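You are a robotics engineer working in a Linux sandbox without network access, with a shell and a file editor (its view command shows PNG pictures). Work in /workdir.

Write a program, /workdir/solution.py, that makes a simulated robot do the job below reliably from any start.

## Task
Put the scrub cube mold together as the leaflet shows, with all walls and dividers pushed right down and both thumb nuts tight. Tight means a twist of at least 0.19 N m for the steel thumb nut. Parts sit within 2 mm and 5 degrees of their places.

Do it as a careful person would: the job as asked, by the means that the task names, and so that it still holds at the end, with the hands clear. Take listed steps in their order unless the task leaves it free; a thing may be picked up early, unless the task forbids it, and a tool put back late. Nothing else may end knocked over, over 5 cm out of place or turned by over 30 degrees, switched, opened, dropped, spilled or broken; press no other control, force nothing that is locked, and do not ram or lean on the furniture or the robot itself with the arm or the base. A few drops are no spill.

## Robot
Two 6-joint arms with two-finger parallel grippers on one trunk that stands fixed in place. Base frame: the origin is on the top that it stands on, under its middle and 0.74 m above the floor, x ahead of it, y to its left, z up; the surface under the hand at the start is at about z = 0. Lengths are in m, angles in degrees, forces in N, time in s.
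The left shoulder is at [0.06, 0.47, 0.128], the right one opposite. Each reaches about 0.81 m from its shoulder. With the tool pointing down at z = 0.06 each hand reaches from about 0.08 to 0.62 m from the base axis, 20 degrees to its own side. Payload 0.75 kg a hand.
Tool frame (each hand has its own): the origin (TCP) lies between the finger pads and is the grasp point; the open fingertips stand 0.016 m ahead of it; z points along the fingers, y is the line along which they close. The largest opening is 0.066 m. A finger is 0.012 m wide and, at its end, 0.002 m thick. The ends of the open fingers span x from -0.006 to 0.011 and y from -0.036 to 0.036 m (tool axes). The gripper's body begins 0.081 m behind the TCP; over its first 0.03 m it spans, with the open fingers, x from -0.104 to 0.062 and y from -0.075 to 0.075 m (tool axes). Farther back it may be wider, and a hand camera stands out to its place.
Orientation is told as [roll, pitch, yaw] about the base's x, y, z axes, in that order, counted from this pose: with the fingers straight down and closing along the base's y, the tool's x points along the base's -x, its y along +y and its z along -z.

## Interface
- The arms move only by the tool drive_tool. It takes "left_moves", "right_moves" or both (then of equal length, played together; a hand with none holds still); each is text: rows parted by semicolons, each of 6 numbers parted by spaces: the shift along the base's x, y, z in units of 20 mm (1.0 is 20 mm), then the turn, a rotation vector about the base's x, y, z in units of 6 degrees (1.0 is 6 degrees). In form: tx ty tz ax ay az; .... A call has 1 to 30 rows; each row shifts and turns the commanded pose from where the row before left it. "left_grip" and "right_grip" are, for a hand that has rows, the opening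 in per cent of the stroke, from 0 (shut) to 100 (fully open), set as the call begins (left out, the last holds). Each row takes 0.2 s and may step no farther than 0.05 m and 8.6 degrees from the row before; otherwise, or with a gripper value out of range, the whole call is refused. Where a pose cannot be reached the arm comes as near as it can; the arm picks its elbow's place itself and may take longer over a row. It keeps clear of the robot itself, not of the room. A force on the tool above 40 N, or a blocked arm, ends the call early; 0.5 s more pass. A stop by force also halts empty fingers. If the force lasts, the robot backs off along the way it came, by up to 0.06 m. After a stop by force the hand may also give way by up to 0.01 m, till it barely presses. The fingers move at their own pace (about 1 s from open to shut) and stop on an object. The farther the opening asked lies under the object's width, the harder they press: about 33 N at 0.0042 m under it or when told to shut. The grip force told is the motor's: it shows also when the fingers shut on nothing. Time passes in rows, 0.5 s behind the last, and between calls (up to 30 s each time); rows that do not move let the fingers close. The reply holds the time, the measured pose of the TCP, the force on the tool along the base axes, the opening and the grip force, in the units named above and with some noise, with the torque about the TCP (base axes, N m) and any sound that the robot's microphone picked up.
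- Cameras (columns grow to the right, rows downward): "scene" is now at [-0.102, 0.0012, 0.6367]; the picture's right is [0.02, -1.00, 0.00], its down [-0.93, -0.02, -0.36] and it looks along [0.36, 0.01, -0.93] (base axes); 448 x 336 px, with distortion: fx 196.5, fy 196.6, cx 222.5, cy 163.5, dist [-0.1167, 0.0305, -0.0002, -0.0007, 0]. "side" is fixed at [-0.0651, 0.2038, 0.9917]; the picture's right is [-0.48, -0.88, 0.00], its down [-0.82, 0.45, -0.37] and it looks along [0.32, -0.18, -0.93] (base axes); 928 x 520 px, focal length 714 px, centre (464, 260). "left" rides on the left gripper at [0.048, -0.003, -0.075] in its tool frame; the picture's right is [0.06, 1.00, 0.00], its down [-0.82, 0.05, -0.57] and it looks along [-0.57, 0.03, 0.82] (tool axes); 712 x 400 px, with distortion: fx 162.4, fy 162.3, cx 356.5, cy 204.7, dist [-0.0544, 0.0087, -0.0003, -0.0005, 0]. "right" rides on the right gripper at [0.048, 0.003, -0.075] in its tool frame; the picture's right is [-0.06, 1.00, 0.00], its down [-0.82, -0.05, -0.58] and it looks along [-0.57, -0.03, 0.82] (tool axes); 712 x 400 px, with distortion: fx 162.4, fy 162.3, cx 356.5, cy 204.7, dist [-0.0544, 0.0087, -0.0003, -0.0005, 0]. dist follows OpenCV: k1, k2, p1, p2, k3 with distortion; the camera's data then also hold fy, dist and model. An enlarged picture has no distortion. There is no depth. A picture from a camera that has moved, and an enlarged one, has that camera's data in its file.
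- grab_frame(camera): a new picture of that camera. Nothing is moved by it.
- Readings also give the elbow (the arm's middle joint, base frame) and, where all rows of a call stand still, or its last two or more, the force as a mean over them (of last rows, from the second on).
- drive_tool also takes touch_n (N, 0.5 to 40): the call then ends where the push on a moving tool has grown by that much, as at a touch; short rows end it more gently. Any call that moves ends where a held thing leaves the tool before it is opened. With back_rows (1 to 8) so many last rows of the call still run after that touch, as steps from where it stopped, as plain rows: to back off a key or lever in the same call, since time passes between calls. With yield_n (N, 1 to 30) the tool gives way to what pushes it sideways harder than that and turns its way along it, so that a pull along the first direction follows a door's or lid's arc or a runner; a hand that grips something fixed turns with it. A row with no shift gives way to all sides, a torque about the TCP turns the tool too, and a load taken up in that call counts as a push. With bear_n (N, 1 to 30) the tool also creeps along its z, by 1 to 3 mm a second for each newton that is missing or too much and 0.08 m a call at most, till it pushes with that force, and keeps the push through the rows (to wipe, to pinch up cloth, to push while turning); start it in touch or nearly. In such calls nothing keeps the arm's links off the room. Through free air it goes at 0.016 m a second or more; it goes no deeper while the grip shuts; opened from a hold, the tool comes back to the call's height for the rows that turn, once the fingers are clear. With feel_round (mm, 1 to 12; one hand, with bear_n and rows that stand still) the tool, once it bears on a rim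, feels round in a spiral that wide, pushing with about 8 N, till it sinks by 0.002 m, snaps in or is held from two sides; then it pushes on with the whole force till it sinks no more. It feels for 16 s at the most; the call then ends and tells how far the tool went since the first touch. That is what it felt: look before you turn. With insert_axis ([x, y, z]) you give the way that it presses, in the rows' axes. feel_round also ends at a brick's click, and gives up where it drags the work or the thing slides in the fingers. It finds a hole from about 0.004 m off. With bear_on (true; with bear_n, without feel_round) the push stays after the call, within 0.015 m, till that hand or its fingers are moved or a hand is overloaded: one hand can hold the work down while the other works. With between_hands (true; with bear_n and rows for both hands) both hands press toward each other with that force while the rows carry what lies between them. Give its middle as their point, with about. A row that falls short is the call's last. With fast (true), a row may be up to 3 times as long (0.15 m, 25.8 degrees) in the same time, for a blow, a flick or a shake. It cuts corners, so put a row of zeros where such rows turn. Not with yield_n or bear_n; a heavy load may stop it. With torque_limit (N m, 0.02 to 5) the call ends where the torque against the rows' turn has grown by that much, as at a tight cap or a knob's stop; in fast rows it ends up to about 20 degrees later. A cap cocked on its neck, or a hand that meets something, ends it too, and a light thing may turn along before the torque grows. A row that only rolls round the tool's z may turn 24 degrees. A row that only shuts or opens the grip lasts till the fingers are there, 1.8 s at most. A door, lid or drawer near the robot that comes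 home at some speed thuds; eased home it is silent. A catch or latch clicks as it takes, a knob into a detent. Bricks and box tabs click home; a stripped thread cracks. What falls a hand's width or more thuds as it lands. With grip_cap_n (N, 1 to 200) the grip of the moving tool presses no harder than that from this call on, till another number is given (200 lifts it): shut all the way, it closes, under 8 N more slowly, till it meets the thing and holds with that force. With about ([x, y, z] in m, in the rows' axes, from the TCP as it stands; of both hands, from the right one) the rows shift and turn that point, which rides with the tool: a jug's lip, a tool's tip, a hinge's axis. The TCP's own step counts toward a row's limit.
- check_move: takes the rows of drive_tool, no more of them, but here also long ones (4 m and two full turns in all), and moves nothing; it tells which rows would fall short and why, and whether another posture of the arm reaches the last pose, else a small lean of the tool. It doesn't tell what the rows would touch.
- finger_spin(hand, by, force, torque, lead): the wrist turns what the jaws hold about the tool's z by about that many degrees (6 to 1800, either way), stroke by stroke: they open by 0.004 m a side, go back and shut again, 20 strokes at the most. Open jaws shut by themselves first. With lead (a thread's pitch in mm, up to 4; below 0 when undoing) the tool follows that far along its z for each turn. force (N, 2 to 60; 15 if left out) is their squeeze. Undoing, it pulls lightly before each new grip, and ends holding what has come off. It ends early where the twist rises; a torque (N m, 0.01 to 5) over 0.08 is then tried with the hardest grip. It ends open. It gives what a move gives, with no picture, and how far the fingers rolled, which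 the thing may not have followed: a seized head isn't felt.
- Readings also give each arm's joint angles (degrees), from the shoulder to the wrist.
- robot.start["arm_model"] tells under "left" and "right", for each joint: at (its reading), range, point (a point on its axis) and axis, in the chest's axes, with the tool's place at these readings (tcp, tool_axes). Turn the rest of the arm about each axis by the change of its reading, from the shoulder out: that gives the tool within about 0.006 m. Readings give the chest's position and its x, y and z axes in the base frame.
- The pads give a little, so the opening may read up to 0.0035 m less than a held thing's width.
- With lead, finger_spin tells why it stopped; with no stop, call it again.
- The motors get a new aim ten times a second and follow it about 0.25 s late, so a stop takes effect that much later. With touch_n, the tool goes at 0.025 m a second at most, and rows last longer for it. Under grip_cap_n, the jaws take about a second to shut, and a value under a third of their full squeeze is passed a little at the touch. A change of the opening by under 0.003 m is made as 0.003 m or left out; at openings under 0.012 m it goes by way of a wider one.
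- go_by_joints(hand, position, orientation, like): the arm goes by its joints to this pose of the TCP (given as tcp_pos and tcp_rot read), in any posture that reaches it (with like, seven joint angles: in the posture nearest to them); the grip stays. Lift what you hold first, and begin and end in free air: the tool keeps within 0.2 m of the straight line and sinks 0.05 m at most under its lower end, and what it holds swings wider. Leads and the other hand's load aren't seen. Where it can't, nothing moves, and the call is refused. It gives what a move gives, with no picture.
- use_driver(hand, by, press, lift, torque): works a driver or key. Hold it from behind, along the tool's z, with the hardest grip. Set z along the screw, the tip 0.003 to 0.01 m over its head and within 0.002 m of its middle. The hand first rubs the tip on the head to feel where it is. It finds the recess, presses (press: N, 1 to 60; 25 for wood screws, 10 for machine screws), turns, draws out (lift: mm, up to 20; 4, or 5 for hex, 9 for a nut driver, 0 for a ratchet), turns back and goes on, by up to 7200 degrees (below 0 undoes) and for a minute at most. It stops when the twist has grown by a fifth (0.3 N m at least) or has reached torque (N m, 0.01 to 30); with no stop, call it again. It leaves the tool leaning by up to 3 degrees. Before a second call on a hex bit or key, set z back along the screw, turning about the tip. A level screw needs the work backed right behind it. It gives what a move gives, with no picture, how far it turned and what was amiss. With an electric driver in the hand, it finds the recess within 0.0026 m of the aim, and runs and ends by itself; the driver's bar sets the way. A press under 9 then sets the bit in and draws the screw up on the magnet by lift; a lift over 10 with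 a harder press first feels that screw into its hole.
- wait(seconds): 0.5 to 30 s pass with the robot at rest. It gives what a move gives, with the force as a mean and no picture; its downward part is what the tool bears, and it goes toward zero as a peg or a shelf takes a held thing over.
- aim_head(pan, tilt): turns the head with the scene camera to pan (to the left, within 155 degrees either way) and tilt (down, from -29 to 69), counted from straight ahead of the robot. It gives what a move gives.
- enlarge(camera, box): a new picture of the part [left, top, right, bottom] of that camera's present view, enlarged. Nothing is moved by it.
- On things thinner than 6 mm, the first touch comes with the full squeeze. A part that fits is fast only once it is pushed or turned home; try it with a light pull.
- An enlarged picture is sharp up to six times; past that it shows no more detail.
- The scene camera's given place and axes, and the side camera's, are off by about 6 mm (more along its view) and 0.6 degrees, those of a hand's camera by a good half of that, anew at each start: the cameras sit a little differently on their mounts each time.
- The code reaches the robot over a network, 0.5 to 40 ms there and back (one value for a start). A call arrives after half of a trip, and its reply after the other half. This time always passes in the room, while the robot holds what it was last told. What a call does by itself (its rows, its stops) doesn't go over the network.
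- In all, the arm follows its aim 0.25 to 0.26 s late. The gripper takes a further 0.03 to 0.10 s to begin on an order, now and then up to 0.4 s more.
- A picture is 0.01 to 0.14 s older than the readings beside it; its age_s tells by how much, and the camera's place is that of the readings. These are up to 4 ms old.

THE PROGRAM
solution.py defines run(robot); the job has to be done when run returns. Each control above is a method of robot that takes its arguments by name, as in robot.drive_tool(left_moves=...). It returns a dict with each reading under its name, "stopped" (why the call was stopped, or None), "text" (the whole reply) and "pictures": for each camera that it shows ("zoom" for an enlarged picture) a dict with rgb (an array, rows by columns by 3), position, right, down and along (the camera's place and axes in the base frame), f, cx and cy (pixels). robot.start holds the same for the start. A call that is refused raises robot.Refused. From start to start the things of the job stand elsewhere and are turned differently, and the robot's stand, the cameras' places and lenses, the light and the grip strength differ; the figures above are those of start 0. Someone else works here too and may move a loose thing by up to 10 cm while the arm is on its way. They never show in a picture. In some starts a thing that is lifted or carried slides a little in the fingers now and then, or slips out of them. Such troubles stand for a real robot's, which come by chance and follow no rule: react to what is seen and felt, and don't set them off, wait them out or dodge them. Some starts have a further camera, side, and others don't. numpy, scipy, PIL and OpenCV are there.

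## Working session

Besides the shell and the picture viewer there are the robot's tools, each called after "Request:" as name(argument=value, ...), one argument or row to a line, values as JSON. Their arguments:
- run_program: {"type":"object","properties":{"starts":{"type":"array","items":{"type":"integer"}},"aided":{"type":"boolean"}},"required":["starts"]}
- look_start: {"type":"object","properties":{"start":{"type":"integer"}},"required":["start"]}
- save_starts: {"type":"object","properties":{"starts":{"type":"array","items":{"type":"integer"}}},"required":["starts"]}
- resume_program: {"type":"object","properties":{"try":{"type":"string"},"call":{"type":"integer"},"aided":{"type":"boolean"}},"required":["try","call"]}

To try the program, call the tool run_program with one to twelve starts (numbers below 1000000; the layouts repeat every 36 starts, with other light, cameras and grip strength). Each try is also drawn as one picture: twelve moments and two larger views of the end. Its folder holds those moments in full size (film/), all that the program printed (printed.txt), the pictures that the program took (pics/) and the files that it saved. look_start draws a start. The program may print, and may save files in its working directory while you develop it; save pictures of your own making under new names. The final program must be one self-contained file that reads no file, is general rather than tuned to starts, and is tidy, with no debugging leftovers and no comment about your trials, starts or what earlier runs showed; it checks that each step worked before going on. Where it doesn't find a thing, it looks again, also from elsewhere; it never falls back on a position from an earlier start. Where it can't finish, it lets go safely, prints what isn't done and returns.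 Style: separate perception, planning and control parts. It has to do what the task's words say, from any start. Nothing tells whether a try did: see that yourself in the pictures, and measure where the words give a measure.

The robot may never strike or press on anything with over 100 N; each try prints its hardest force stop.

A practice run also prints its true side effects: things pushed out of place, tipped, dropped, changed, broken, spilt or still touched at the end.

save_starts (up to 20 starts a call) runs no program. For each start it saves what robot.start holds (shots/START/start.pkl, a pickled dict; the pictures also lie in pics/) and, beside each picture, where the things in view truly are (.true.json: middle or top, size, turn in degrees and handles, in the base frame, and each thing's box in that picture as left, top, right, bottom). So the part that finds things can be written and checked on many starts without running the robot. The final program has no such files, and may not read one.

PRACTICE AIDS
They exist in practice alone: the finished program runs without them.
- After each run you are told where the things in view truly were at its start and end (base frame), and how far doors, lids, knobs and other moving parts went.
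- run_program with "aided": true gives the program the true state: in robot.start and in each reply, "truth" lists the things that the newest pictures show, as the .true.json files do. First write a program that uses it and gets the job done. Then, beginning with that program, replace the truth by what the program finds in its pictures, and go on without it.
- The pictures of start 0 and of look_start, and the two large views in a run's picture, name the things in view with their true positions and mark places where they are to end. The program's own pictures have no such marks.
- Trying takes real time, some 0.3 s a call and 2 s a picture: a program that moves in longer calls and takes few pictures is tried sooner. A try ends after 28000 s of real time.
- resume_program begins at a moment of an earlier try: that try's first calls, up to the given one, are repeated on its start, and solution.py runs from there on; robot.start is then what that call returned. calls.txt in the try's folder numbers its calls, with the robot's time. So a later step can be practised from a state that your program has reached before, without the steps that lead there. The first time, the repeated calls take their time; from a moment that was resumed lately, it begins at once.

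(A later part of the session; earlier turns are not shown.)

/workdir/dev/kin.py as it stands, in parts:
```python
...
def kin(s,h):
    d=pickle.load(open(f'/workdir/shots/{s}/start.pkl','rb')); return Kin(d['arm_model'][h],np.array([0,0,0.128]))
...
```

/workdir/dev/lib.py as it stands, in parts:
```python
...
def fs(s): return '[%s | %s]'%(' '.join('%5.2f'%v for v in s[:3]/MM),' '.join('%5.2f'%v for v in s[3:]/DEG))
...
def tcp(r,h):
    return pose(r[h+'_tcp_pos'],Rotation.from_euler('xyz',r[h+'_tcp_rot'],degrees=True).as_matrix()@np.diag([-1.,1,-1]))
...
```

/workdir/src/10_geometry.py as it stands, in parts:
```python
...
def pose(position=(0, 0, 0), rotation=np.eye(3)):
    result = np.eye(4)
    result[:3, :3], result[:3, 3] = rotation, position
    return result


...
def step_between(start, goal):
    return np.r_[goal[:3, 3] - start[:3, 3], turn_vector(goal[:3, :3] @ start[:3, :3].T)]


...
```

View /tmp/a.png

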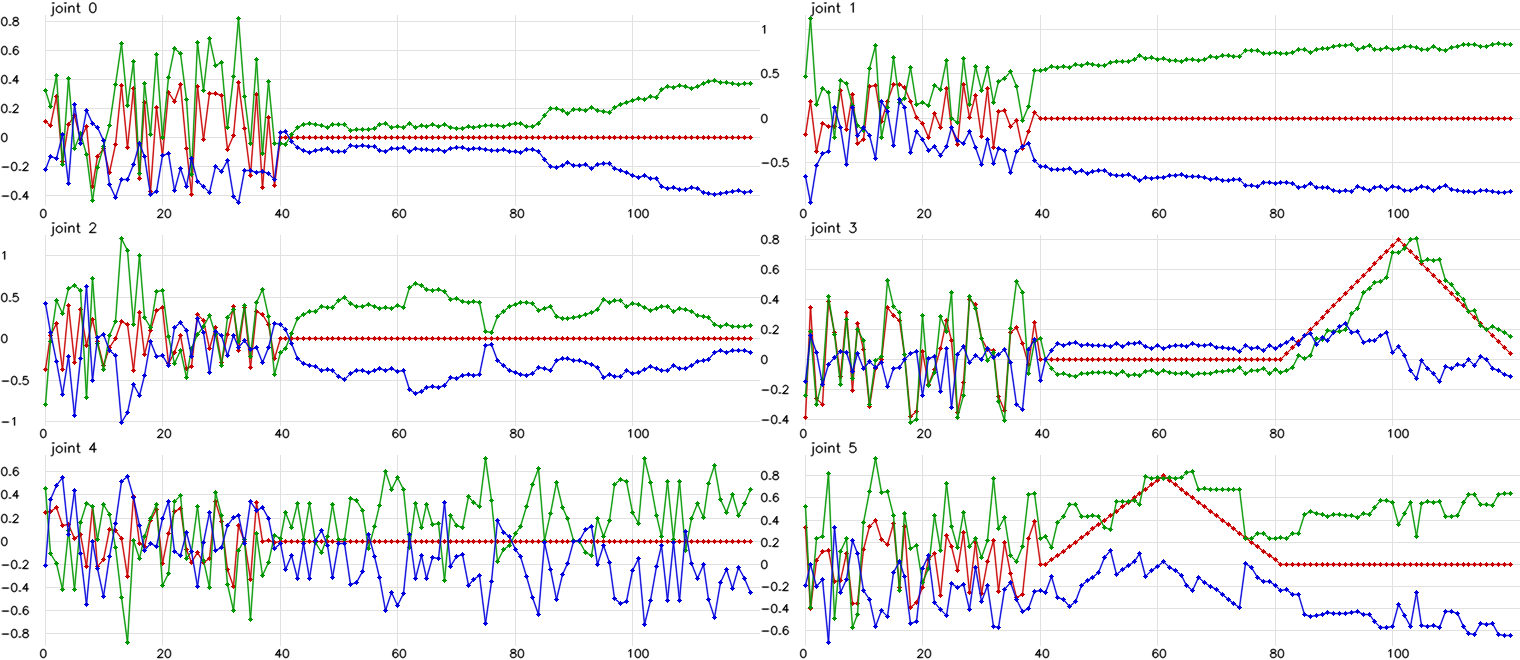

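```bash
cd /workdir/dev; cat > t4.py <<'EOF'
from kin import *
L=pickle.load(open('/workdir/runs/009_start0/log.pkl','rb')); k=kin(0,'left'); t0=0
for i,(n,a,r,c) in enumerate(L):
    if n=='drive_tool' and (i<22 or 55<i<66):
        e=step_between(pose(*c['left']),tcp(r,'left')); rows=np.array([x.split() for x in a['left_moves'].split(';')],float)
        print(i,'%.1f'%(r['time']-t0),fs(e),rows[0,:3],rows[3 if i<22 else 1,:3],np.array(r['left_ft_force']),np.array(r['left_ft_torque']),r['stopped'] or '')
    t0=r['time']
EOF
python3 t4.py
```

```text
1 1.7 [-1.44 -2.02 -2.88 |  0.30  0.37 -0.02] [-0.58 -0.67  1.98] [ 0.62  0.64 -1.81] [ 0.9 -1.5  4. ] [0.16 0.19 0.03] 
2 1.8 [ 0.13 -1.28 -6.92 |  0.53  0.08 -0.21] [-0.76 -0.61  1.56] [ 0.61  0.66 -1.81] [ 1.8 -2.9  3.5] [0.21 0.21 0.  ] 
3 1.7 [-0.81 -0.53 -5.45 |  0.30  0.08  0.02] [-0.61 -0.6   1.98] [ 0.62  0.64 -1.8 ] [ 0.7 -2.7  3.2] [0.16 0.24 0.02] 
4 1.7 [-1.03  1.24 -6.48 |  0.34  0.40  0.20] [-0.38 -0.71  1.84] [ 0.62  0.65 -1.81] [ 0.7 -1.9  4.1] [0.22 0.23 0.08] 
5 1.7 [-2.72 -0.21 -3.93 |  0.46  0.27  0.37] [-0.88 -0.58  1.62] [ 0.61  0.66 -1.8 ] [ 1.5 -2.5  5.2] [0.2  0.22 0.02] 
6 1.7 [ 0.25  3.53 -3.76 |  0.30  0.21 -0.15] [-0.52 -0.81  1.99] [ 0.62  0.64 -1.82] [ 0.6 -1.9  4.7] [0.21 0.21 0.04] 
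7 1.7 [-0.81  1.37 -1.97 |  0.41  0.18  0.17] [-0.58 -0.47  1.49] [ 0.6   0.67 -1.8 ] [ 0.3 -2.2  4.3] [ 0.17  0.2  -0.01] 
8 1.7 [ 1.91 -0.18 -0.84 |  0.42  0.13  0.29] [-0.64 -0.84  2.1 ] [ 0.62  0.65 -1.82] [ 1.1 -2.1  5. ] [0.19 0.21 0.05] 
9 1.8 [-0.69  2.40 -1.52 |  0.30  0.22 -0.12] [-0.46 -0.4   1.57] [ 0.6   0.67 -1.8 ] [ 0.4 -0.9  4.4] [0.2  0.21 0.08] 
10 1.7 [ 0.25  1.02 -1.46 |  0.38  0.14 -0.04] [-0.68 -0.86  2.09] [ 0.62  0.65 -1.82] [ 1.  -2.3  4.7] [0.21 0.21 0.04] 
11 1.7 [-0.94  1.13 -0.52 |  0.48  0.27  0.27] [-0.59 -0.69  1.88] [ 0.62  0.64 -1.82] [ 1.4 -2.6  3.9] [0.19 0.25 0.08] 
12 1.7 [-2.83 -0.06 -2.22 |  0.45  0.22  0.01] [-0.54 -0.51  1.52] [ 0.6   0.66 -1.81] [ 0.7 -2.9  4. ] [0.21 0.18 0.03] 
13 1.7 [-3.30 -0.86 -4.50 |  0.46  0.25  0.18] [-0.72 -0.69  1.78] [ 0.61  0.66 -1.81] [ 2.  -2.5  5. ] [0.19 0.19 0.03] 
14 1.7 [-3.45  1.85 -3.61 |  0.22  0.11  0.13] [-0.78 -0.7   1.91] [ 0.61  0.65 -1.81] [ 0.  -2.3  4.4] [0.2  0.21 0.01] 
15 1.8 [-3.62  0.94 -3.91 |  0.20  0.28  0.25] [-0.48 -0.67  1.74] [ 0.61  0.66 -1.81] [ 0.8 -2.   4.3] [0.23 0.2  0.02] 
16 1.7 [-2.16  0.71 -5.17 |  0.39  0.29 -0.10] [-0.74 -0.73  1.88] [ 0.62  0.65 -1.81] [ 0.5 -0.5  3.2] [0.07 0.12 0.03] 
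17 1.7 [-1.73  2.37 -1.83 |  0.31  0.18 -0.04] [-0.43 -0.47  1.63] [ 0.6   0.67 -1.8 ] [ 0.4 -1.7  4.4] [0.15 0.21 0.06] 
18 1.7 [-1.97  1.75 -1.33 |  0.42  0.23 -0.01] [-0.7  -0.85  1.95] [ 0.61  0.66 -1.81] [ 0.6 -2.1  4.5] [0.19 0.24 0.1 ] 
19 1.7 [-2.75 -0.95 -3.12 |  0.43  0.12  0.13] [-0.38 -0.44  1.79] [ 0.6   0.66 -1.8 ] [ 0.2 -1.8  5.6] [0.19 0.19 0.04] 
20 1.7 [-2.94  0.01 -2.21 |  0.39  0.11  0.15] [-0.84 -0.69  1.8 ] [ 0.61  0.66 -1.8 ] [ 0.7 -2.1  3.9] [0.22 0.21 0.05] 
21 3.1 [-1.79 -0.39 -2.86 |  0.11  0.30 -0.03] [-0.52 -0.7   1.82] [ 0.08  0.07 -0.23] [ 1.1 -2.4  3.8] [0.2  0.22 0.06] 
56 1.1 [-1.00  1.80 -6.90 |  0.90  0.31 -0.06] [-0.12  0.23  0.  ] [ 0.12 -0.23 -0.  ] [ 0.3 -2.3  1.8] [ 0.26  0.01 -0.04] 
57 1.1 [-1.30  2.30 -7.00 |  1.10  0.41 -0.10] [-0.12  0.23  0.  ] [ 0.12 -0.23 -0.  ] [-0.1  1.7  1.1] [0.21 0.15 0.02] 
58 1.1 [-1.70  2.70 -7.20 |  1.30  0.51 -0.23] [-0.12  0.23  0.  ] [ 0.12 -0.23 -0.  ] [-1.3  3.3  0.9] [0.18 0.17 0.01] 
59 1.1 [-2.30  3.60 -7.00 |  1.49  0.62  0.03] [-0.12  0.23  0.  ] [ 0.12 -0.23 -0.  ] [-3.2  6.4 -0.6] [ 0.29  0.05 -0.01] 
60 1.1 [-1.90  3.10 -7.00 |  1.39  0.62 -0.01] [-0.12  0.23  0.  ] [ 0.12 -0.23 -0.  ] [-0.2 -0.9  0.8] [ 0.26  0.03 -0.02] 
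61 1.2 [-2.10  3.60 -7.00 |  1.49  0.62 -0.05] [-0.12  0.23  0.  ] [ 0.12 -0.23 -0.  ] [-0.8  1.1  0. ] [ 0.27  0.02 -0.01] 
62 1.1 [-1.90  3.20 -7.00 |  1.39  0.62 -0.09] [-0.12  0.23  0.  ] [ 0.12 -0.23 -0.  ] [ 0.4 -1.5  0.3] [ 0.29  0.03 -0.02] 
63 1.1 [-1.80  2.60 -8.00 |  1.09  0.41 -0.06] [-0.12  0.23  0.  ] [ 0.12 -0.23 -0.  ] [ 2.4 -4.5  0.9] [ 0.25  0.   -0.09] 
64 1.1 [-2.30  4.10 -8.20 |  1.49  0.62 -0.01] [-0.12  0.23  0.  ] [ 0.12 -0.23 -0.  ] [-1.7  2.4 -0.6] [0.2  0.17 0.03] 
65 1.1 [-2.00  3.30 -8.00 |  1.29  0.52  0.03] [-0.12  0.23  0.  ] [ 0.12 -0.23 -0.  ] [-2.3  4.5 -0.4] [0.21 0.17 0.02] 
```

```bash
cd /workdir; ls; ls src dev runs; wc -l src/*; cat src/10_geometry.py src/20_shapes.py src/25_paint.py
```

```text
dev
pics
runs
shots
solution.py
src
start0
dev:
ba.py
base0.py
e1.py
e2.py
e3.py
e4.py
kin.py
kin0.py
lib.py
mont.py
plot.py
t1.py
t2.py
t3.py
t4.py
v1.py

runs:
003_start0
004_start0
005_start0
006_start26
006_start33
006_start34
007_start0
007_start4
008_start0
009_start0

src:
10_geometry.py
20_shapes.py
25_paint.py
30_edges.py
   84 src/10_geometry.py
  150 src/20_shapes.py
    7 src/25_paint.py
  226 src/30_edges.py
  467 total
import itertools

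import cv2
import numpy as np
from scipy.spatial import ConvexHull
from scipy.spatial.transform import Rotation

MM = 1e-3
DEG = np.pi / 180
X, Y, Z = np.eye(3)


# ======================================================================
# Geometry: poses are 4 x 4 matrices, small motions are [shift, turn]
# ======================================================================

def turn(vector):
    return Rotation.from_rotvec(vector).as_matrix()


def turn_vector(rotation):
    return Rotation.from_matrix(rotation).as_rotvec()


def pose(position=(0, 0, 0), rotation=np.eye(3)):
    result = np.eye(4)
    result[:3, :3], result[:3, 3] = rotation, position
    return result


def flat_pose(x, y, z, yaw=0.0):
    return pose((x, y, z), turn(Z * yaw))


def inverse(frame):
    return pose(-frame[:3, :3].T @ frame[:3, 3], frame[:3, :3].T)


def apply(frame, points):
    return np.asarray(points) @ frame[:3, :3].T + frame[:3, 3]


def shifted(frame, shift):
    return pose(frame[:3, 3] + shift, frame[:3, :3])


def motion(step, pivot):
    """The rigid motion that turns by step[3:] about pivot and shifts by step[:3]."""
    rotation = turn(step[3:])
    return pose(pivot - rotation @ pivot + step[:3], rotation)


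def stepped(frame, step):
    return pose(frame[:3, 3] + step[:3], turn(step[3:]) @ frame[:3, :3])


def step_between(start, goal):
    return np.r_[goal[:3, 3] - start[:3, 3], turn_vector(goal[:3, :3] @ start[:3, :3].T)]


def norm(vector):
    return float(np.linalg.norm(vector))


def unit(vectors):
    return vectors / np.maximum(np.linalg.norm(vectors, axis=-1, keepdims=True), 1e-12)


def heading(vector):
    return float(np.arctan2(vector[1], vector[0]))


def wrap(angle):
    return (angle + np.pi) % (2 * np.pi) - np.pi


def spread(shift_mm, turn_deg, axes=np.eye(3)):
    """Square root of the covariance of a small motion, from deviations along the given axes."""
    result = np.zeros((6, 6))
    result[:3, :3] = axes * (np.ones(3) * shift_mm * MM)
    result[3:, 3:] = axes * (np.ones(3) * turn_deg * DEG)
    return result


# ======================================================================
# The kit: shapes in their own frames (x along, y across, z up)
# ======================================================================

class Shape:
    """Edges to match in pictures and convex solids that hide things. Built in mm, kept in m."""

    def __init__(self, name, size):
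        self.name = name
        self.size = np.array(size, float) * MM
        self.edges = np.zeros((0, 4, 3))      # two ends, then the normals of the two faces
        self.paints = []
        self.rods = []                        # upright cylinders: centre, radius, low, high, paint
        self.solids = []                      # half spaces [normal, offset]
        self.hulls = []

    def add_edge(self, a, b, normal_a, normal_b, paint):
        edge = [np.multiply(a, MM), np.multiply(b, MM), normal_a, normal_b]
        self.edges = np.concatenate([self.edges, [edge]])
        self.paints.append(paint)

    def add_solid(self, corners):
        corners = np.array(corners, float) * MM
        self.solids.append(np.unique(ConvexHull(corners).equations.round(7), axis=0))
        self.hulls.append(corners)

    def add_box(self, xs, ys, zs):
        self.add_solid(list(itertools.product(xs, ys, zs)))

    def add_prism(self, outline, low, high, paint, axes=np.eye(3), ribs=True, rims=(0, 1)):
        """Edges of an anticlockwise outline drawn out along the third of the axes."""
        points = np.array(outline, float)
        along = unit(np.roll(points, -1, 0) - points)
        normals = np.c_[along[:, 1], -along[:, 0]] @ axes[:2]
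        points = points @ axes[:2]
        for i, a in enumerate(points):
            b = points[(i + 1) % len(points)]
            for rim in rims:
                lift = axes[2] * (low, high)[rim]
                self.add_edge(a + lift, b + lift, normals[i], axes[2] * (2 * rim - 1), paint)
            if ribs:
                self.add_edge(a + axes[2] * low, a + axes[2] * high, normals[i - 1], normals[i], paint)

    def add_rod(self, x, y, radius, low, high, paint):
        self.rods.append((np.array([x, y, 0]) * MM, radius * MM, low * MM, high * MM, paint))
        self.add_solid([(*p, z) for p in circle(x, y, radius - 0.2, 10) for z in (low, high)])

    def add_hole(self, x, y, radius, z):
        self.add_prism(circle(x, y, radius, 12), z, z, "hole", ribs=False, rims=(1,))
        self.edges[-12:, 2] = -Z

    def corners(self):
        return np.array(list(itertools.product((-0.5, 0.5), repeat=3))) * self.size


def circle(x, y, radius, count):
    """A polygon whose sides touch the circle at their middles."""
    angles = np.arange(count) * 2 * np.pi / count
    return [x, y] + radius / np.cos(np.pi / count) * np.c_[np.cos(angles), np.sin(angles)]


def rectangle(length, width):
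    return np.array([(-1, -1), (1, -1), (1, 1), (-1, 1)]) * [length / 2, width / 2]


def wall_shape(name, size, grooves, paint):
    """A wall whose grooves (middle, width, depth) open toward -y."""
    shape = Shape(name, size)
    x, y, z = np.array(size) / 2
    outline, ends = [(-x, -y)], [-x]
    for middle, width, depth in grooves:
        a, b = middle - width / 2, middle + width / 2
        outline += [(a, -y), (a, depth - y), (b, depth - y), (b, -y)]
        ends += [a, b]
    shape.add_prism(outline + [(x, -y), (x, y), (-x, y)], -z, z, paint)
    shape.add_box((-x, x), (grooves[0][2] - y, y), (-z, z))
    for span in np.reshape(ends + [x], (-1, 2)):
        shape.add_box(span, (-y, y), (-z, z))
    return shape


def divider_shape(name, length, slots, slots_up, paint):
    shape = Shape(name, (length, 3, 44))
    x, z, side = length / 2, 22, 1 if slots_up else -1
    notches, ends = [], [-x]
    for middle in slots:
        a, b = middle - 1.9, middle + 1.9
        notches += [(a - 1, side * z), (a, side * (z - 2)), (a, 0), (b, 0), (b, side * (z - 2)), (b + 1, side * z)]
        ends += [a, b]
    foot = [(-x, 1.5 - z), (1.5 - x, -z)] + ([] if slots_up else notches) + [(x - 1.5, -z), (x, 1.5 - z)]
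    top = [(x, z)] + (notches[::-1] if slots_up else []) + [(-x, z)]
    shape.add_prism(foot + top, -1.5, 1.5, paint, axes=np.array([X, Z, -Y]))
    shape.add_box((-x, x), (-1.5, 1.5), (0, -side * z))
    for span in np.reshape(ends + [x], (-1, 2)):
        shape.add_box(span, (-1.5, 1.5), (-z, z))
    return shape


def long_wall_shape():
    grooves = [(-74.5, 12.8, 5), (-35, 3.8, 5), (0, 3.8, 5), (35, 3.8, 5), (74.5, 12.8, 5)]
    shape = wall_shape("long wall", (187.8, 23.9, 39.9), grooves, "pine")
    shape.add_hole(17.5, 3, 3.5, 19.95)
    return shape


def nut_shape():
    shape = Shape("thumb nut", (26, 26, 16))
    shape.add_rod(0, 0, 12.7, -2, 7.3, "knurl")
    shape.add_rod(0, 0, 7.5, -8, -2, "knurl")
    shape.add_prism(circle(0, 0, 12.35, 32), 8, 8, "steel", ribs=False, rims=(1,))
    shape.add_hole(0, 0, 3, 8)
    return shape


def base_shape():
    """The mold base; its origin is the middle of its foot."""
    shape = Shape("mold base", (200, 160, 68))
    shape.add_prism(rectangle(199.8, 159.8), 2.3, 15.05, "slate")
    shape.add_box((-99.9, 99.9), (-79.9, 79.9), (2.3, 15))
    shape.add_prism(rectangle(176.3, 101.55), 15.5, 19.5, "liner", ribs=False, rims=(1,))
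    shape.add_box((-88, 88), (-50.7, 50.7), (14, 19.3))
    for side in (1, -1):
        shape.add_rod(17.5 * side, 66 * side, 3, 15.5, 66.5, "stud")
    return shape


def board_shape():
    """The parts board; its origin is the middle of its top."""
    shape = Shape("parts board", (680, 270, 9))
    shape.add_prism(rectangle(679.4, 269.4), -9, -0.3, "maple", ribs=False, rims=(1,))
    shape.add_box((-339.7, 339.7), (-134.7, 134.7), (-9, -1.5))
    return shape


LONG_WALL = long_wall_shape()
SHORT_WALL = wall_shape("short wall", (111, 11.8, 35.9), [(-17.5, 3.9, 3.9), (17.5, 3.9, 3.9)], "walnut")
LONG_DIVIDER = divider_shape("long divider", 144, (-35, 0, 35), True, "teal")
SHORT_DIVIDER = divider_shape("short divider", 111, (-17.5, 17.5), False, "pink")
NUT = nut_shape()
BASE = base_shape()
BOARD = board_shape()


class Body:
    """A shape at a pose in the room."""

    def __init__(self, shape, at):
        self.shape, self.pose = shape, at


PAINT_NAMES = ["pine", "walnut", "teal", "pink", "steel", "knurl", "stud", "hole", "slate", "liner", "maple", "finger"]


def likeness(rgb, paints):
    return np.ones(rgb.shape[:-1])
```

```bash
cd /workdir; cat src/30_edges.py; cat dev/lib.py dev/base0.py dev/kin.py
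```

```text
# ======================================================================
# Perception: matching the edges of known shapes in pictures
# ======================================================================

class View:
    """An enlarged (pinhole) picture and the pose of its camera."""

    def __init__(self, picture, at=None):
        self.image = cv2.GaussianBlur(np.asarray(picture["rgb"], np.float32), (0, 0), 0.7)
        self.f, self.centre = picture["f"], np.array([picture["cx"], picture["cy"]])
        self.pose = camera_pose(picture) if at is None else at
        self.size = np.array(self.image.shape[1::-1])

    def project(self, points):
        local = apply(inverse(self.pose), points)
        depth = np.maximum(local[..., 2], 1e-3)
        return local[..., :2] / depth[..., None] * self.f + self.centre, depth

    def rays(self, pixels):
        flat = (np.asarray(pixels, float) - self.centre) / self.f
        return np.concatenate([flat, np.ones_like(flat[..., :1])], -1) @ self.pose[:3, :3].T

    def on_level(self, pixels, z):
        rays, origin = self.rays(pixels), self.pose[:3, 3]
        return origin + rays * ((z - origin[2]) / rays[..., 2:])

    def shows(self, pixels, margin=3):
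        return np.all((pixels >= margin) & (pixels <= self.size - 1 - margin), axis=-1)

    def colours(self, pixels):
        """Colours at a two-dimensional array of pixels."""
        return cv2.remap(self.image, pixels.astype(np.float32), None, cv2.INTER_LINEAR,
                         borderMode=cv2.BORDER_REPLICATE)


def camera_pose(picture):
    axes = np.array([picture["right"], picture["down"], picture["along"]], float).T
    return pose(picture["position"], turn(turn_vector(axes)))


def hidden(eye, points, body, margin):
    """Which points the body, grown by margin, hides from the eye."""
    to_body = inverse(body.pose)
    eye = apply(to_body, eye)
    rays = apply(to_body, points) - eye
    result = np.zeros(len(points), bool)
    for solid in body.shape.solids:
        rate = rays @ solid[:, :3].T
        rate[np.abs(rate) < 1e-12] = 1e-12
        crossing = (margin - solid[:, 3] - solid[:, :3] @ eye) / rate
        enter = np.where(rate < 0, crossing, 0).max(1)
        leave = np.where(rate > 0, crossing, 1).min(1)
        result |= enter < leave
    return result


def edges_facing(shape, eye):
    """Ends, outward direction (zero on a crease) and paint of the edges turned to the eye."""
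    a, b, first, second = shape.edges.transpose(1, 0, 2)
    sight = unit(eye - (a + b) / 2)
    lit_first, lit_second = (sight * first).sum(1) > 0, (sight * second).sum(1) > 0
    outward = np.where((lit_first ^ lit_second)[:, None], first + second, 0)
    holes = np.array(shape.paints) == "hole"
    outward[holes] = np.cross(unit(b - a), second)[holes]
    keep = np.where(holes, lit_second, lit_first | lit_second)
    edges = list(zip(a[keep], b[keep], outward[keep], np.array(shape.paints)[keep]))
    for centre, radius, low, high, paint in shape.rods:
        toward = (eye - centre) * [1, 1, 0]
        if norm(toward) > 1.5 * radius:
            for side in (1, -1):
                out = turn(Z * side * np.arccos(radius / norm(toward))) @ unit(toward)
                edges.append((centre + out * radius + Z * low, centre + out * radius + Z * high, out, paint))
    return edges


class Probes:
    """Points on the edges that a view should show, each with the edges found across it."""
    SPACING = 7
    CHOICES = 5

    def __init__(self, view, bodies, others, reach):
        self.view = view
        self.place(bodies, others)
        if len(self.points):
            self.search(int(reach))
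        else:
            self.offsets = self.weights = np.zeros((0, self.CHOICES))

    def place(self, bodies, others):
        view, eye = self.view, self.view.pose[:3, 3]
        rows = [np.zeros((0, 11))]
        for index, body in enumerate(bodies):
            for a, b, outward, paint in edges_facing(body.shape, apply(inverse(body.pose), eye)):
                a, b = apply(body.pose, [a, b])
                fractions = np.linspace(0, 1, 3 + int(norm(b - a) / 0.01))
                pixels, depth = view.project(a + np.outer(fractions, b - a))
                inside = view.shows(pixels, -40) & (depth > 0.02)
                lengths = np.linalg.norm(np.diff(pixels, axis=0), axis=1) * (inside[1:] & inside[:-1])
                total = lengths.sum()
                if total < (1 if paint in ("hole", "steel") else 5):
                    continue
                count = max(1, round(total / self.SPACING / max(1, (total / 70) ** 0.5)))
                chosen = np.interp((np.arange(count) + 0.5) * total / count, np.r_[0, lengths.cumsum()], fractions)
                shared = np.r_[unit(b - a), body.pose[:3, :3] @ outward, PAINT_NAMES.index(paint), index]
                rows.append(np.c_[a + np.outer(chosen, b - a), np.tile(shared, (count, 1))])
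        rows = np.concatenate(rows)
        rows = rows[view.shows(view.project(rows[:, :3])[0], 4)]
        for body in list(bodies) + list(others):
            rows = rows[~hidden(eye, rows[:, :3], body, -0.05 * MM)]
        self.points = rows[:, :3]
        self.paints, self.owners = rows[:, 9].astype(int), rows[:, 10].astype(int)
        self.pixels, depth = view.project(self.points)
        along = unit(view.project(self.points + rows[:, 3:6] * 1e-4)[0] - self.pixels)
        self.normals = along[:, ::-1] * [1, -1]
        slant = -((self.pixels - self.view.centre) * self.normals).sum(1) / view.f
        self.rates = np.c_[self.normals, slant] @ view.pose[:3, :3].T * (view.f / depth)[:, None]
        outward = (self.rates * rows[:, 6:9]).sum(1)
        self.on_outline = outward != 0
        self.normals[outward < 0] *= -1
        self.rates[outward < 0] *= -1

    def search(self, reach):
        steps = np.arange(-reach - 4, reach + 5)
        line = self.pixels[:, None] + steps[:, None] * self.normals[:, None]
        along = (self.normals[:, ::-1] * [1, -1])[:, None]
        colour = sum(self.view.colours(line + along * k) for k in (-2, -0.7, 0.7, 2)) / 4
        change = np.zeros(colour.shape[:2])
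        change[:, 1:-1] = np.linalg.norm(colour[:, 2:] - colour[:, :-2], axis=2)
        before, at, after = change[:, 3:-5], change[:, 4:-4], change[:, 5:-3]
        peak = (at > before) & (at >= after) & self.view.shows(line[:, 4:-4], 2)
        offsets = steps[4:-4] + 0.5 * (before - after) / np.minimum(before - 2 * at + after, -1e-6)
        sharp = at - 0.7 * np.minimum(change[:, 1:-7], change[:, 7:-1])
        strength = np.maximum(sharp, 0) / (colour[:, 4:-4].mean(2) + 60)
        weights = peak * strength ** 2 / (strength ** 2 + 0.06 ** 2)
        best = np.argsort(-weights, axis=1)[:, :2 * self.CHOICES]
        row = np.arange(len(best))[:, None]
        weights = weights[row, best] * self.paint_match(colour[row, best + 2], colour[row, best + 6])
        offsets = np.where(weights > 0, offsets[row, best], 0)
        best = np.argsort(-weights, axis=1)[:, :self.CHOICES]
        self.offsets, self.weights = offsets[row, best], weights[row, best]

    def paint_match(self, inner, outer):
        inner, outer = likeness(inner, self.paints[:, None]), likeness(outer, self.paints[:, None])
        match = np.where(self.on_outline[:, None], inner * (1 - 0.4 * outer), 0.8 * np.maximum(inner, outer))
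        return 0.15 + 0.85 * match

    def jacobian(self, pivot):
        return np.c_[self.rates, np.cross(self.points - pivot, self.rates)]


class Match:
    """One guess of a rigid motion of bodies, and how well the pictures bear it out."""

    def __init__(self, views, bodies, others, pivot, root, state, reach):
        self.state = state
        self.motion = motion(root @ state, pivot)
        moved = [Body(body.shape, self.motion @ body.pose) for body in bodies]
        self.probes = [Probes(view, moved, others, reach) for view in views]
        self.rates = np.concatenate([p.jacobian(apply(self.motion, pivot)) for p in self.probes]) @ root
        self.offsets = np.concatenate([p.offsets for p in self.probes])
        self.weights = np.concatenate([p.weights for p in self.probes])
        self.owners = np.concatenate([p.owners for p in self.probes])
        self.count = len(self.owners)
        self.agreement = self.nearness(state[None], 1.2)[0].max(1)
        self.support = float(self.agreement.mean()) if self.count else 0.0
        self.score = self.agreement.sum() - 0.15 * self.count - 0.5 * state @ state
        information = (self.rates.T * np.minimum(2 * self.agreement, 1)) @ self.rates + np.eye(len(state))
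        self.covariance = root @ np.linalg.inv(information) @ root.T

    def nearness(self, states, blur):
        misses = self.offsets - ((states - self.state) @ self.rates.T)[..., None]
        return self.weights * np.exp(-0.5 * np.minimum((misses / blur) ** 2, 40))

    def scores(self, states, blur):
        return self.nearness(states, blur).max(2).sum(1) - 0.5 * (states ** 2).sum(1)

    def improved(self, states, blurs):
        """Expectation maximisation of several states at once, on the edges found here."""
        for blur in blurs:
            shares = self.nearness(states, blur)
            shares /= shares.sum(2, keepdims=True) + 0.25
            trust, pull = shares.sum(2), (shares * self.offsets).sum(2)
            noise = max(blur, 1.0) ** 2
            normal = (self.rates.T * trust[:, None]) @ self.rates / noise + np.eye(len(self.state))
            right = pull @ self.rates / noise - self.state
            states = self.state + np.linalg.solve(normal, right[..., None])[..., 0]
        return states

    def promising(self, reach, count):
        """The few best distinct states within reach, from a broad search."""
        blur = max(1.5, reach / 8)
        states = np.random.default_rng(0).normal(size=(int(50 * reach), len(self.state))) * 1.15
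        states[0] = 0
        scores = np.concatenate([self.scores(chunk, blur) for chunk in np.array_split(states, 16)])
        states = self.improved(states[np.argsort(-scores)[:24]], np.geomspace(blur, 1.2, 7))
        scores = self.scores(states, 1.3)
        chosen = []
        for index in np.argsort(-scores):
            apart = all(np.percentile(np.abs(self.rates @ (states[index] - s)), 90) > 2 for s in chosen)
            if apart and (not chosen or scores[index] > 0.7 * scores.max()):
                chosen.append(states[index])
        return chosen[:count]

    def support_of(self, index):
        mine = self.owners == index
        return (float(self.agreement[mine].mean()) if mine.any() else 0.0), int(mine.sum())


def match_bodies(views, bodies, others, pivot, root):
    """The rigid motion (about pivot, likely within root) that lays the bodies on the pictures."""
    def at(state, reach):
        return Match(views, bodies, others, pivot, root, state, reach)

    first = at(np.zeros(root.shape[1]), 5)
    if first.count < 8:
        return first
    reach = float(np.clip(2.8 * np.percentile(np.linalg.norm(first.rates, axis=1), 85), 6, 70))
    results = []
    for state in at(first.state, reach).promising(reach, 3):
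        for near, blurs in ((8, (2.5, 1.8, 1.3, 1.0)), (5, (1.2, 0.9, 0.7, 0.7))):
            if reach > 12 or near == 5:
                state = at(state, near).improved(state[None], blurs)[0]
        results.append(at(state, 5))
    return max(results, key=lambda result: result.score)


import glob,pickle,json,time,sys
for _f in sorted(glob.glob('/workdir/src/[1-9]*.py')): exec(compile(open(_f).read(),_f,'exec'))
from PIL import Image
np.set_printoptions(precision=2,suppress=True,linewidth=200)
SH={'long mold wall':LONG_WALL,'short mold wall':SHORT_WALL,'long divider':LONG_DIVIDER,'short divider':SHORT_DIVIDER,'steel thumb nut':NUT,'mold base':BASE,'mold parts board':BOARD}
def truth(s):
    T={}
    for f in glob.glob(f'/workdir/shots/{s%36}/pics/*.true.json'):
        for t in json.load(open(f))['things']: T[(t['name'],tuple(t['centre']))]=t
    out=[]
    for k in sorted(T):
        t=T[k]
        if t['name'] not in SH: continue
        c=list(t['centre']); sh=SH[t['name']]
        if sh in (BASE,BOARD): c[2]=0.009
        b=Body(sh,flat_pose(*c,t['yaw']*DEG)); b.tilt=t['tilt']; out.append(b)
    return out
def fs(s): return '[%s | %s]'%(' '.join('%5.2f'%v for v in s[:3]/MM),' '.join('%5.2f'%v for v in s[3:]/DEG))
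def draw(p,scale=1):
    im=np.clip(p.view.image,0,255).astype(np.uint8)
    im=cv2.resize(im,None,fx=scale,fy=scale,interpolation=cv2.INTER_CUBIC)
    ag=(p.weights*np.exp(-.5*(p.offsets/1.2)**2)).max(1) if len(p.points) else []
    for uv,a in zip(p.pixels,ag):
        cv2.circle(im,tuple(int(round(v*16)) for v in (uv+.5)*scale-.5),20,(0,255,0) if a>.4 else (0,90,255) if a>.15 else (255,0,0),-1,cv2.LINE_AA,4)
    return im
def sheet(ims,out='/tmp/a.png',cols=2):
    w=max(i.shape[1] for i in ims); h=max(i.shape[0] for i in ims)
    W=Image.new('RGB',(w*cols,h*((len(ims)+cols-1)//cols)))
    for k,i in enumerate(ims): W.paste(Image.fromarray(np.clip(i,0,255).astype(np.uint8)),(w*(k%cols),h*(k//cols)))
    W.save(out)
def tcp(r,h):
    return pose(r[h+'_tcp_pos'],Rotation.from_euler('xyz',r[h+'_tcp_rot'],degrees=True).as_matrix()@np.diag([-1.,1,-1]))
def looks(path):
    L=pickle.load(open(path,'rb')); last=None
    for n,k,r,c in L:
        if 'left_tcp_pos' in r: last=r
        if n=='enlarge': yield k['camera'],r['pictures']['zoom'],last,c
import numpy as np, pickle, time, cv2
from scipy.spatial.transform import Rotation as Rot
R0 = np.diag([-1., 1., -1.])
def tool_rot(yaw=0., pitch=0., roll=0.):
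    return Rot.from_euler('xyz', [roll, pitch, yaw], degrees=True).as_matrix() @ R0
class Rig:
    def __init__(s, robot):
        s.robot = robot; s.r = robot.start; s.log = []
        s.cmd = {h: s.pose(h) for h in ('left', 'right')}
    def pose(s, h):
        r = s.r[h + '_tcp_rot']
        return np.array(s.r[h + '_tcp_pos']), tool_rot(r[2], r[1], r[0])
    def call(s, name, **k):
        r = getattr(s.robot, name)(**k)
        if 'left_tcp_pos' in r: s.r = r
        s.log.append((name, k, r, {h:(v[0].copy(),v[1].copy()) for h,v in s.cmd.items()}))
        return r
    def move(s, h, p, R=None, speed=0.03, still=0, **k):
        p0, Rc = s.cmd[h]
        R = Rc if R is None else R
        d = np.array(p) - p0; w = np.degrees(Rot.from_matrix(R @ Rc.T).as_rotvec())
        n = int(max(1, np.ceil(np.linalg.norm(d) / speed), np.ceil(np.linalg.norm(w) / 8)))
        row = ' '.join('%.5f' % v for v in np.r_[d / n / 0.02, w / n / 6])
        s.cmd[h] = (np.array(p, float), R)
        rows=[row] * n + ['0 0 0 0 0 0'] * still
        while rows:
            r=s.call('drive_tool', **{h + '_moves': ';'.join(rows[:30])}, **k); rows=rows[30:]
            if r['stopped']: print('STOP', r['stopped']); break
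        return r
    def show(s, h, tag=''):
        p, R = s.pose(h); pc, Rc = s.cmd[h]
        print(tag, h, 't%.1f' % s.r['time'], 'cmd', np.round(pc * 1000, 1), 'err', np.round((p - pc) * 1000, 1), np.round(np.degrees(Rot.from_matrix(R @ Rc.T).as_rotvec()), 1), 'F', s.r[h + '_ft_force'], 'w', s.r[h+'_width'])
    def zoom(s, cam, cx, cy, z):
        W, H = {'scene': (448, 336), 'side': (928, 520)}.get(cam, (712, 400))
        w, h = W / z / 2, H / z / 2
        cx = min(max(cx, w), W - w); cy = min(max(cy, h), H - h)
        return s.call('enlarge', camera=cam, box=[cx - w, cy - h, cx + w, cy + h])
    def save(s):
        pickle.dump(s.log, open('log.pkl', 'wb'))
def proj(pic, P):
    P=np.atleast_2d(P); Rc=np.array([pic['right'],pic['down'],pic['along']]); q=(P-pic['position'])@Rc.T
    xy=q[:,:2]/q[:,2:]
    if 'dist' in pic:
        k1,k2,p1,p2,k3=pic['dist']; r2=(xy**2).sum(1,keepdims=True); xy=xy*(1+k1*r2+k2*r2*r2)
    return xy*pic['f']+[pic['cx'],pic['cy']]
def look_at(g,cam,P,z):
    pic=g.call('grab_frame',camera=cam)['pictures'][cam] if cam!='side' else g.robot.start['pictures'][cam]
    for uv in proj(pic,P): g.zoom(cam,uv[0],uv[1],z)
from lib import *
class Kin:
    def __init__(s,model,chest):
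        k=[0,1,3,4,5,6]; s.at=np.radians(model['at'])[k]; s.pt=np.array(model['point'])[k]+chest; s.ax=unit(np.array(model['axis'])[k])
        s.T=pose(np.array(model['tcp'])+chest,turn(turn_vector(np.array(model['tool_axes']).T)))
    def fk(s,q):
        M=np.eye(4); P=[];A=[]
        for i in range(6):
            P.append(apply(M,s.pt[i]));A.append(M[:3,:3]@s.ax[i]); M=M@motion(np.r_[0,0,0,s.ax[i]*(q[i]-s.at[i])],s.pt[i])
        T=M@s.T; P=np.array(P);A=np.array(A)
        return T,np.c_[np.cross(A,T[:3,3]-P),A].T
    def ik(s,T,q):
        for i in range(20):
            F,J=s.fk(q); q=q+np.linalg.solve(J,step_between(F,T))
        return q
def kin(s,h):
    d=pickle.load(open(f'/workdir/shots/{s}/start.pkl','rb')); return Kin(d['arm_model'][h],np.array([0,0,0.128]))
def Q(r,h): return np.radians(r[h+'_joint angles'])[[0,1,3,4,5,6]]
if __name__=='__main__':
  out=pickle.load(open('/tmp/t1.pkl','rb'))
  for s in (33,34,26):
    for h in('left','right'):
        k=kin(s,h); A=[];b=[];fe=[]
        for s_,cam,pic,r,Ht in out:
            if (s_,cam)!=(s,h): continue
            H=tcp(r,h); F,J=k.fk(Q(r,h)); fe.append(step_between(F,H))
            R=H[:3,:3]; B=np.zeros((6,6)); B[:3,:3]=R;B[3:,3:]=R
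            A.append(np.c_[J*3*DEG,B@spread(3,.4),spread(5,2)]); b.append(step_between(H,Ht))
        A=np.array(A);b=np.array(b); w=1/np.r_[[1*MM]*3,[.2*DEG]*3]
        print(s,h,'fk err',fs(np.abs(fe).max(0)),'mean',fs(b.mean(0)),'sd',fs(b.std(0)))
        for n in (12,18):
            M=(A[:,:,:n]*w[:,None]).reshape(-1,n); x=np.linalg.solve(M.T@M+np.eye(n),M.T@(b*w).ravel()); res=b-A[:,:,:n]@x
            print('   joints',x[:6]*3,'tool',x[6:9]*3,x[9:12]*.4,'world',x[12:15]*5,x[15:]*2,'res',fs(res.std(0)))
        if s==33: 
            for a,rr in zip(A,b-A[:,:,6:]@x[6:]): print('        dq',np.linalg.solve(a[:,:6],rr)*3)
```

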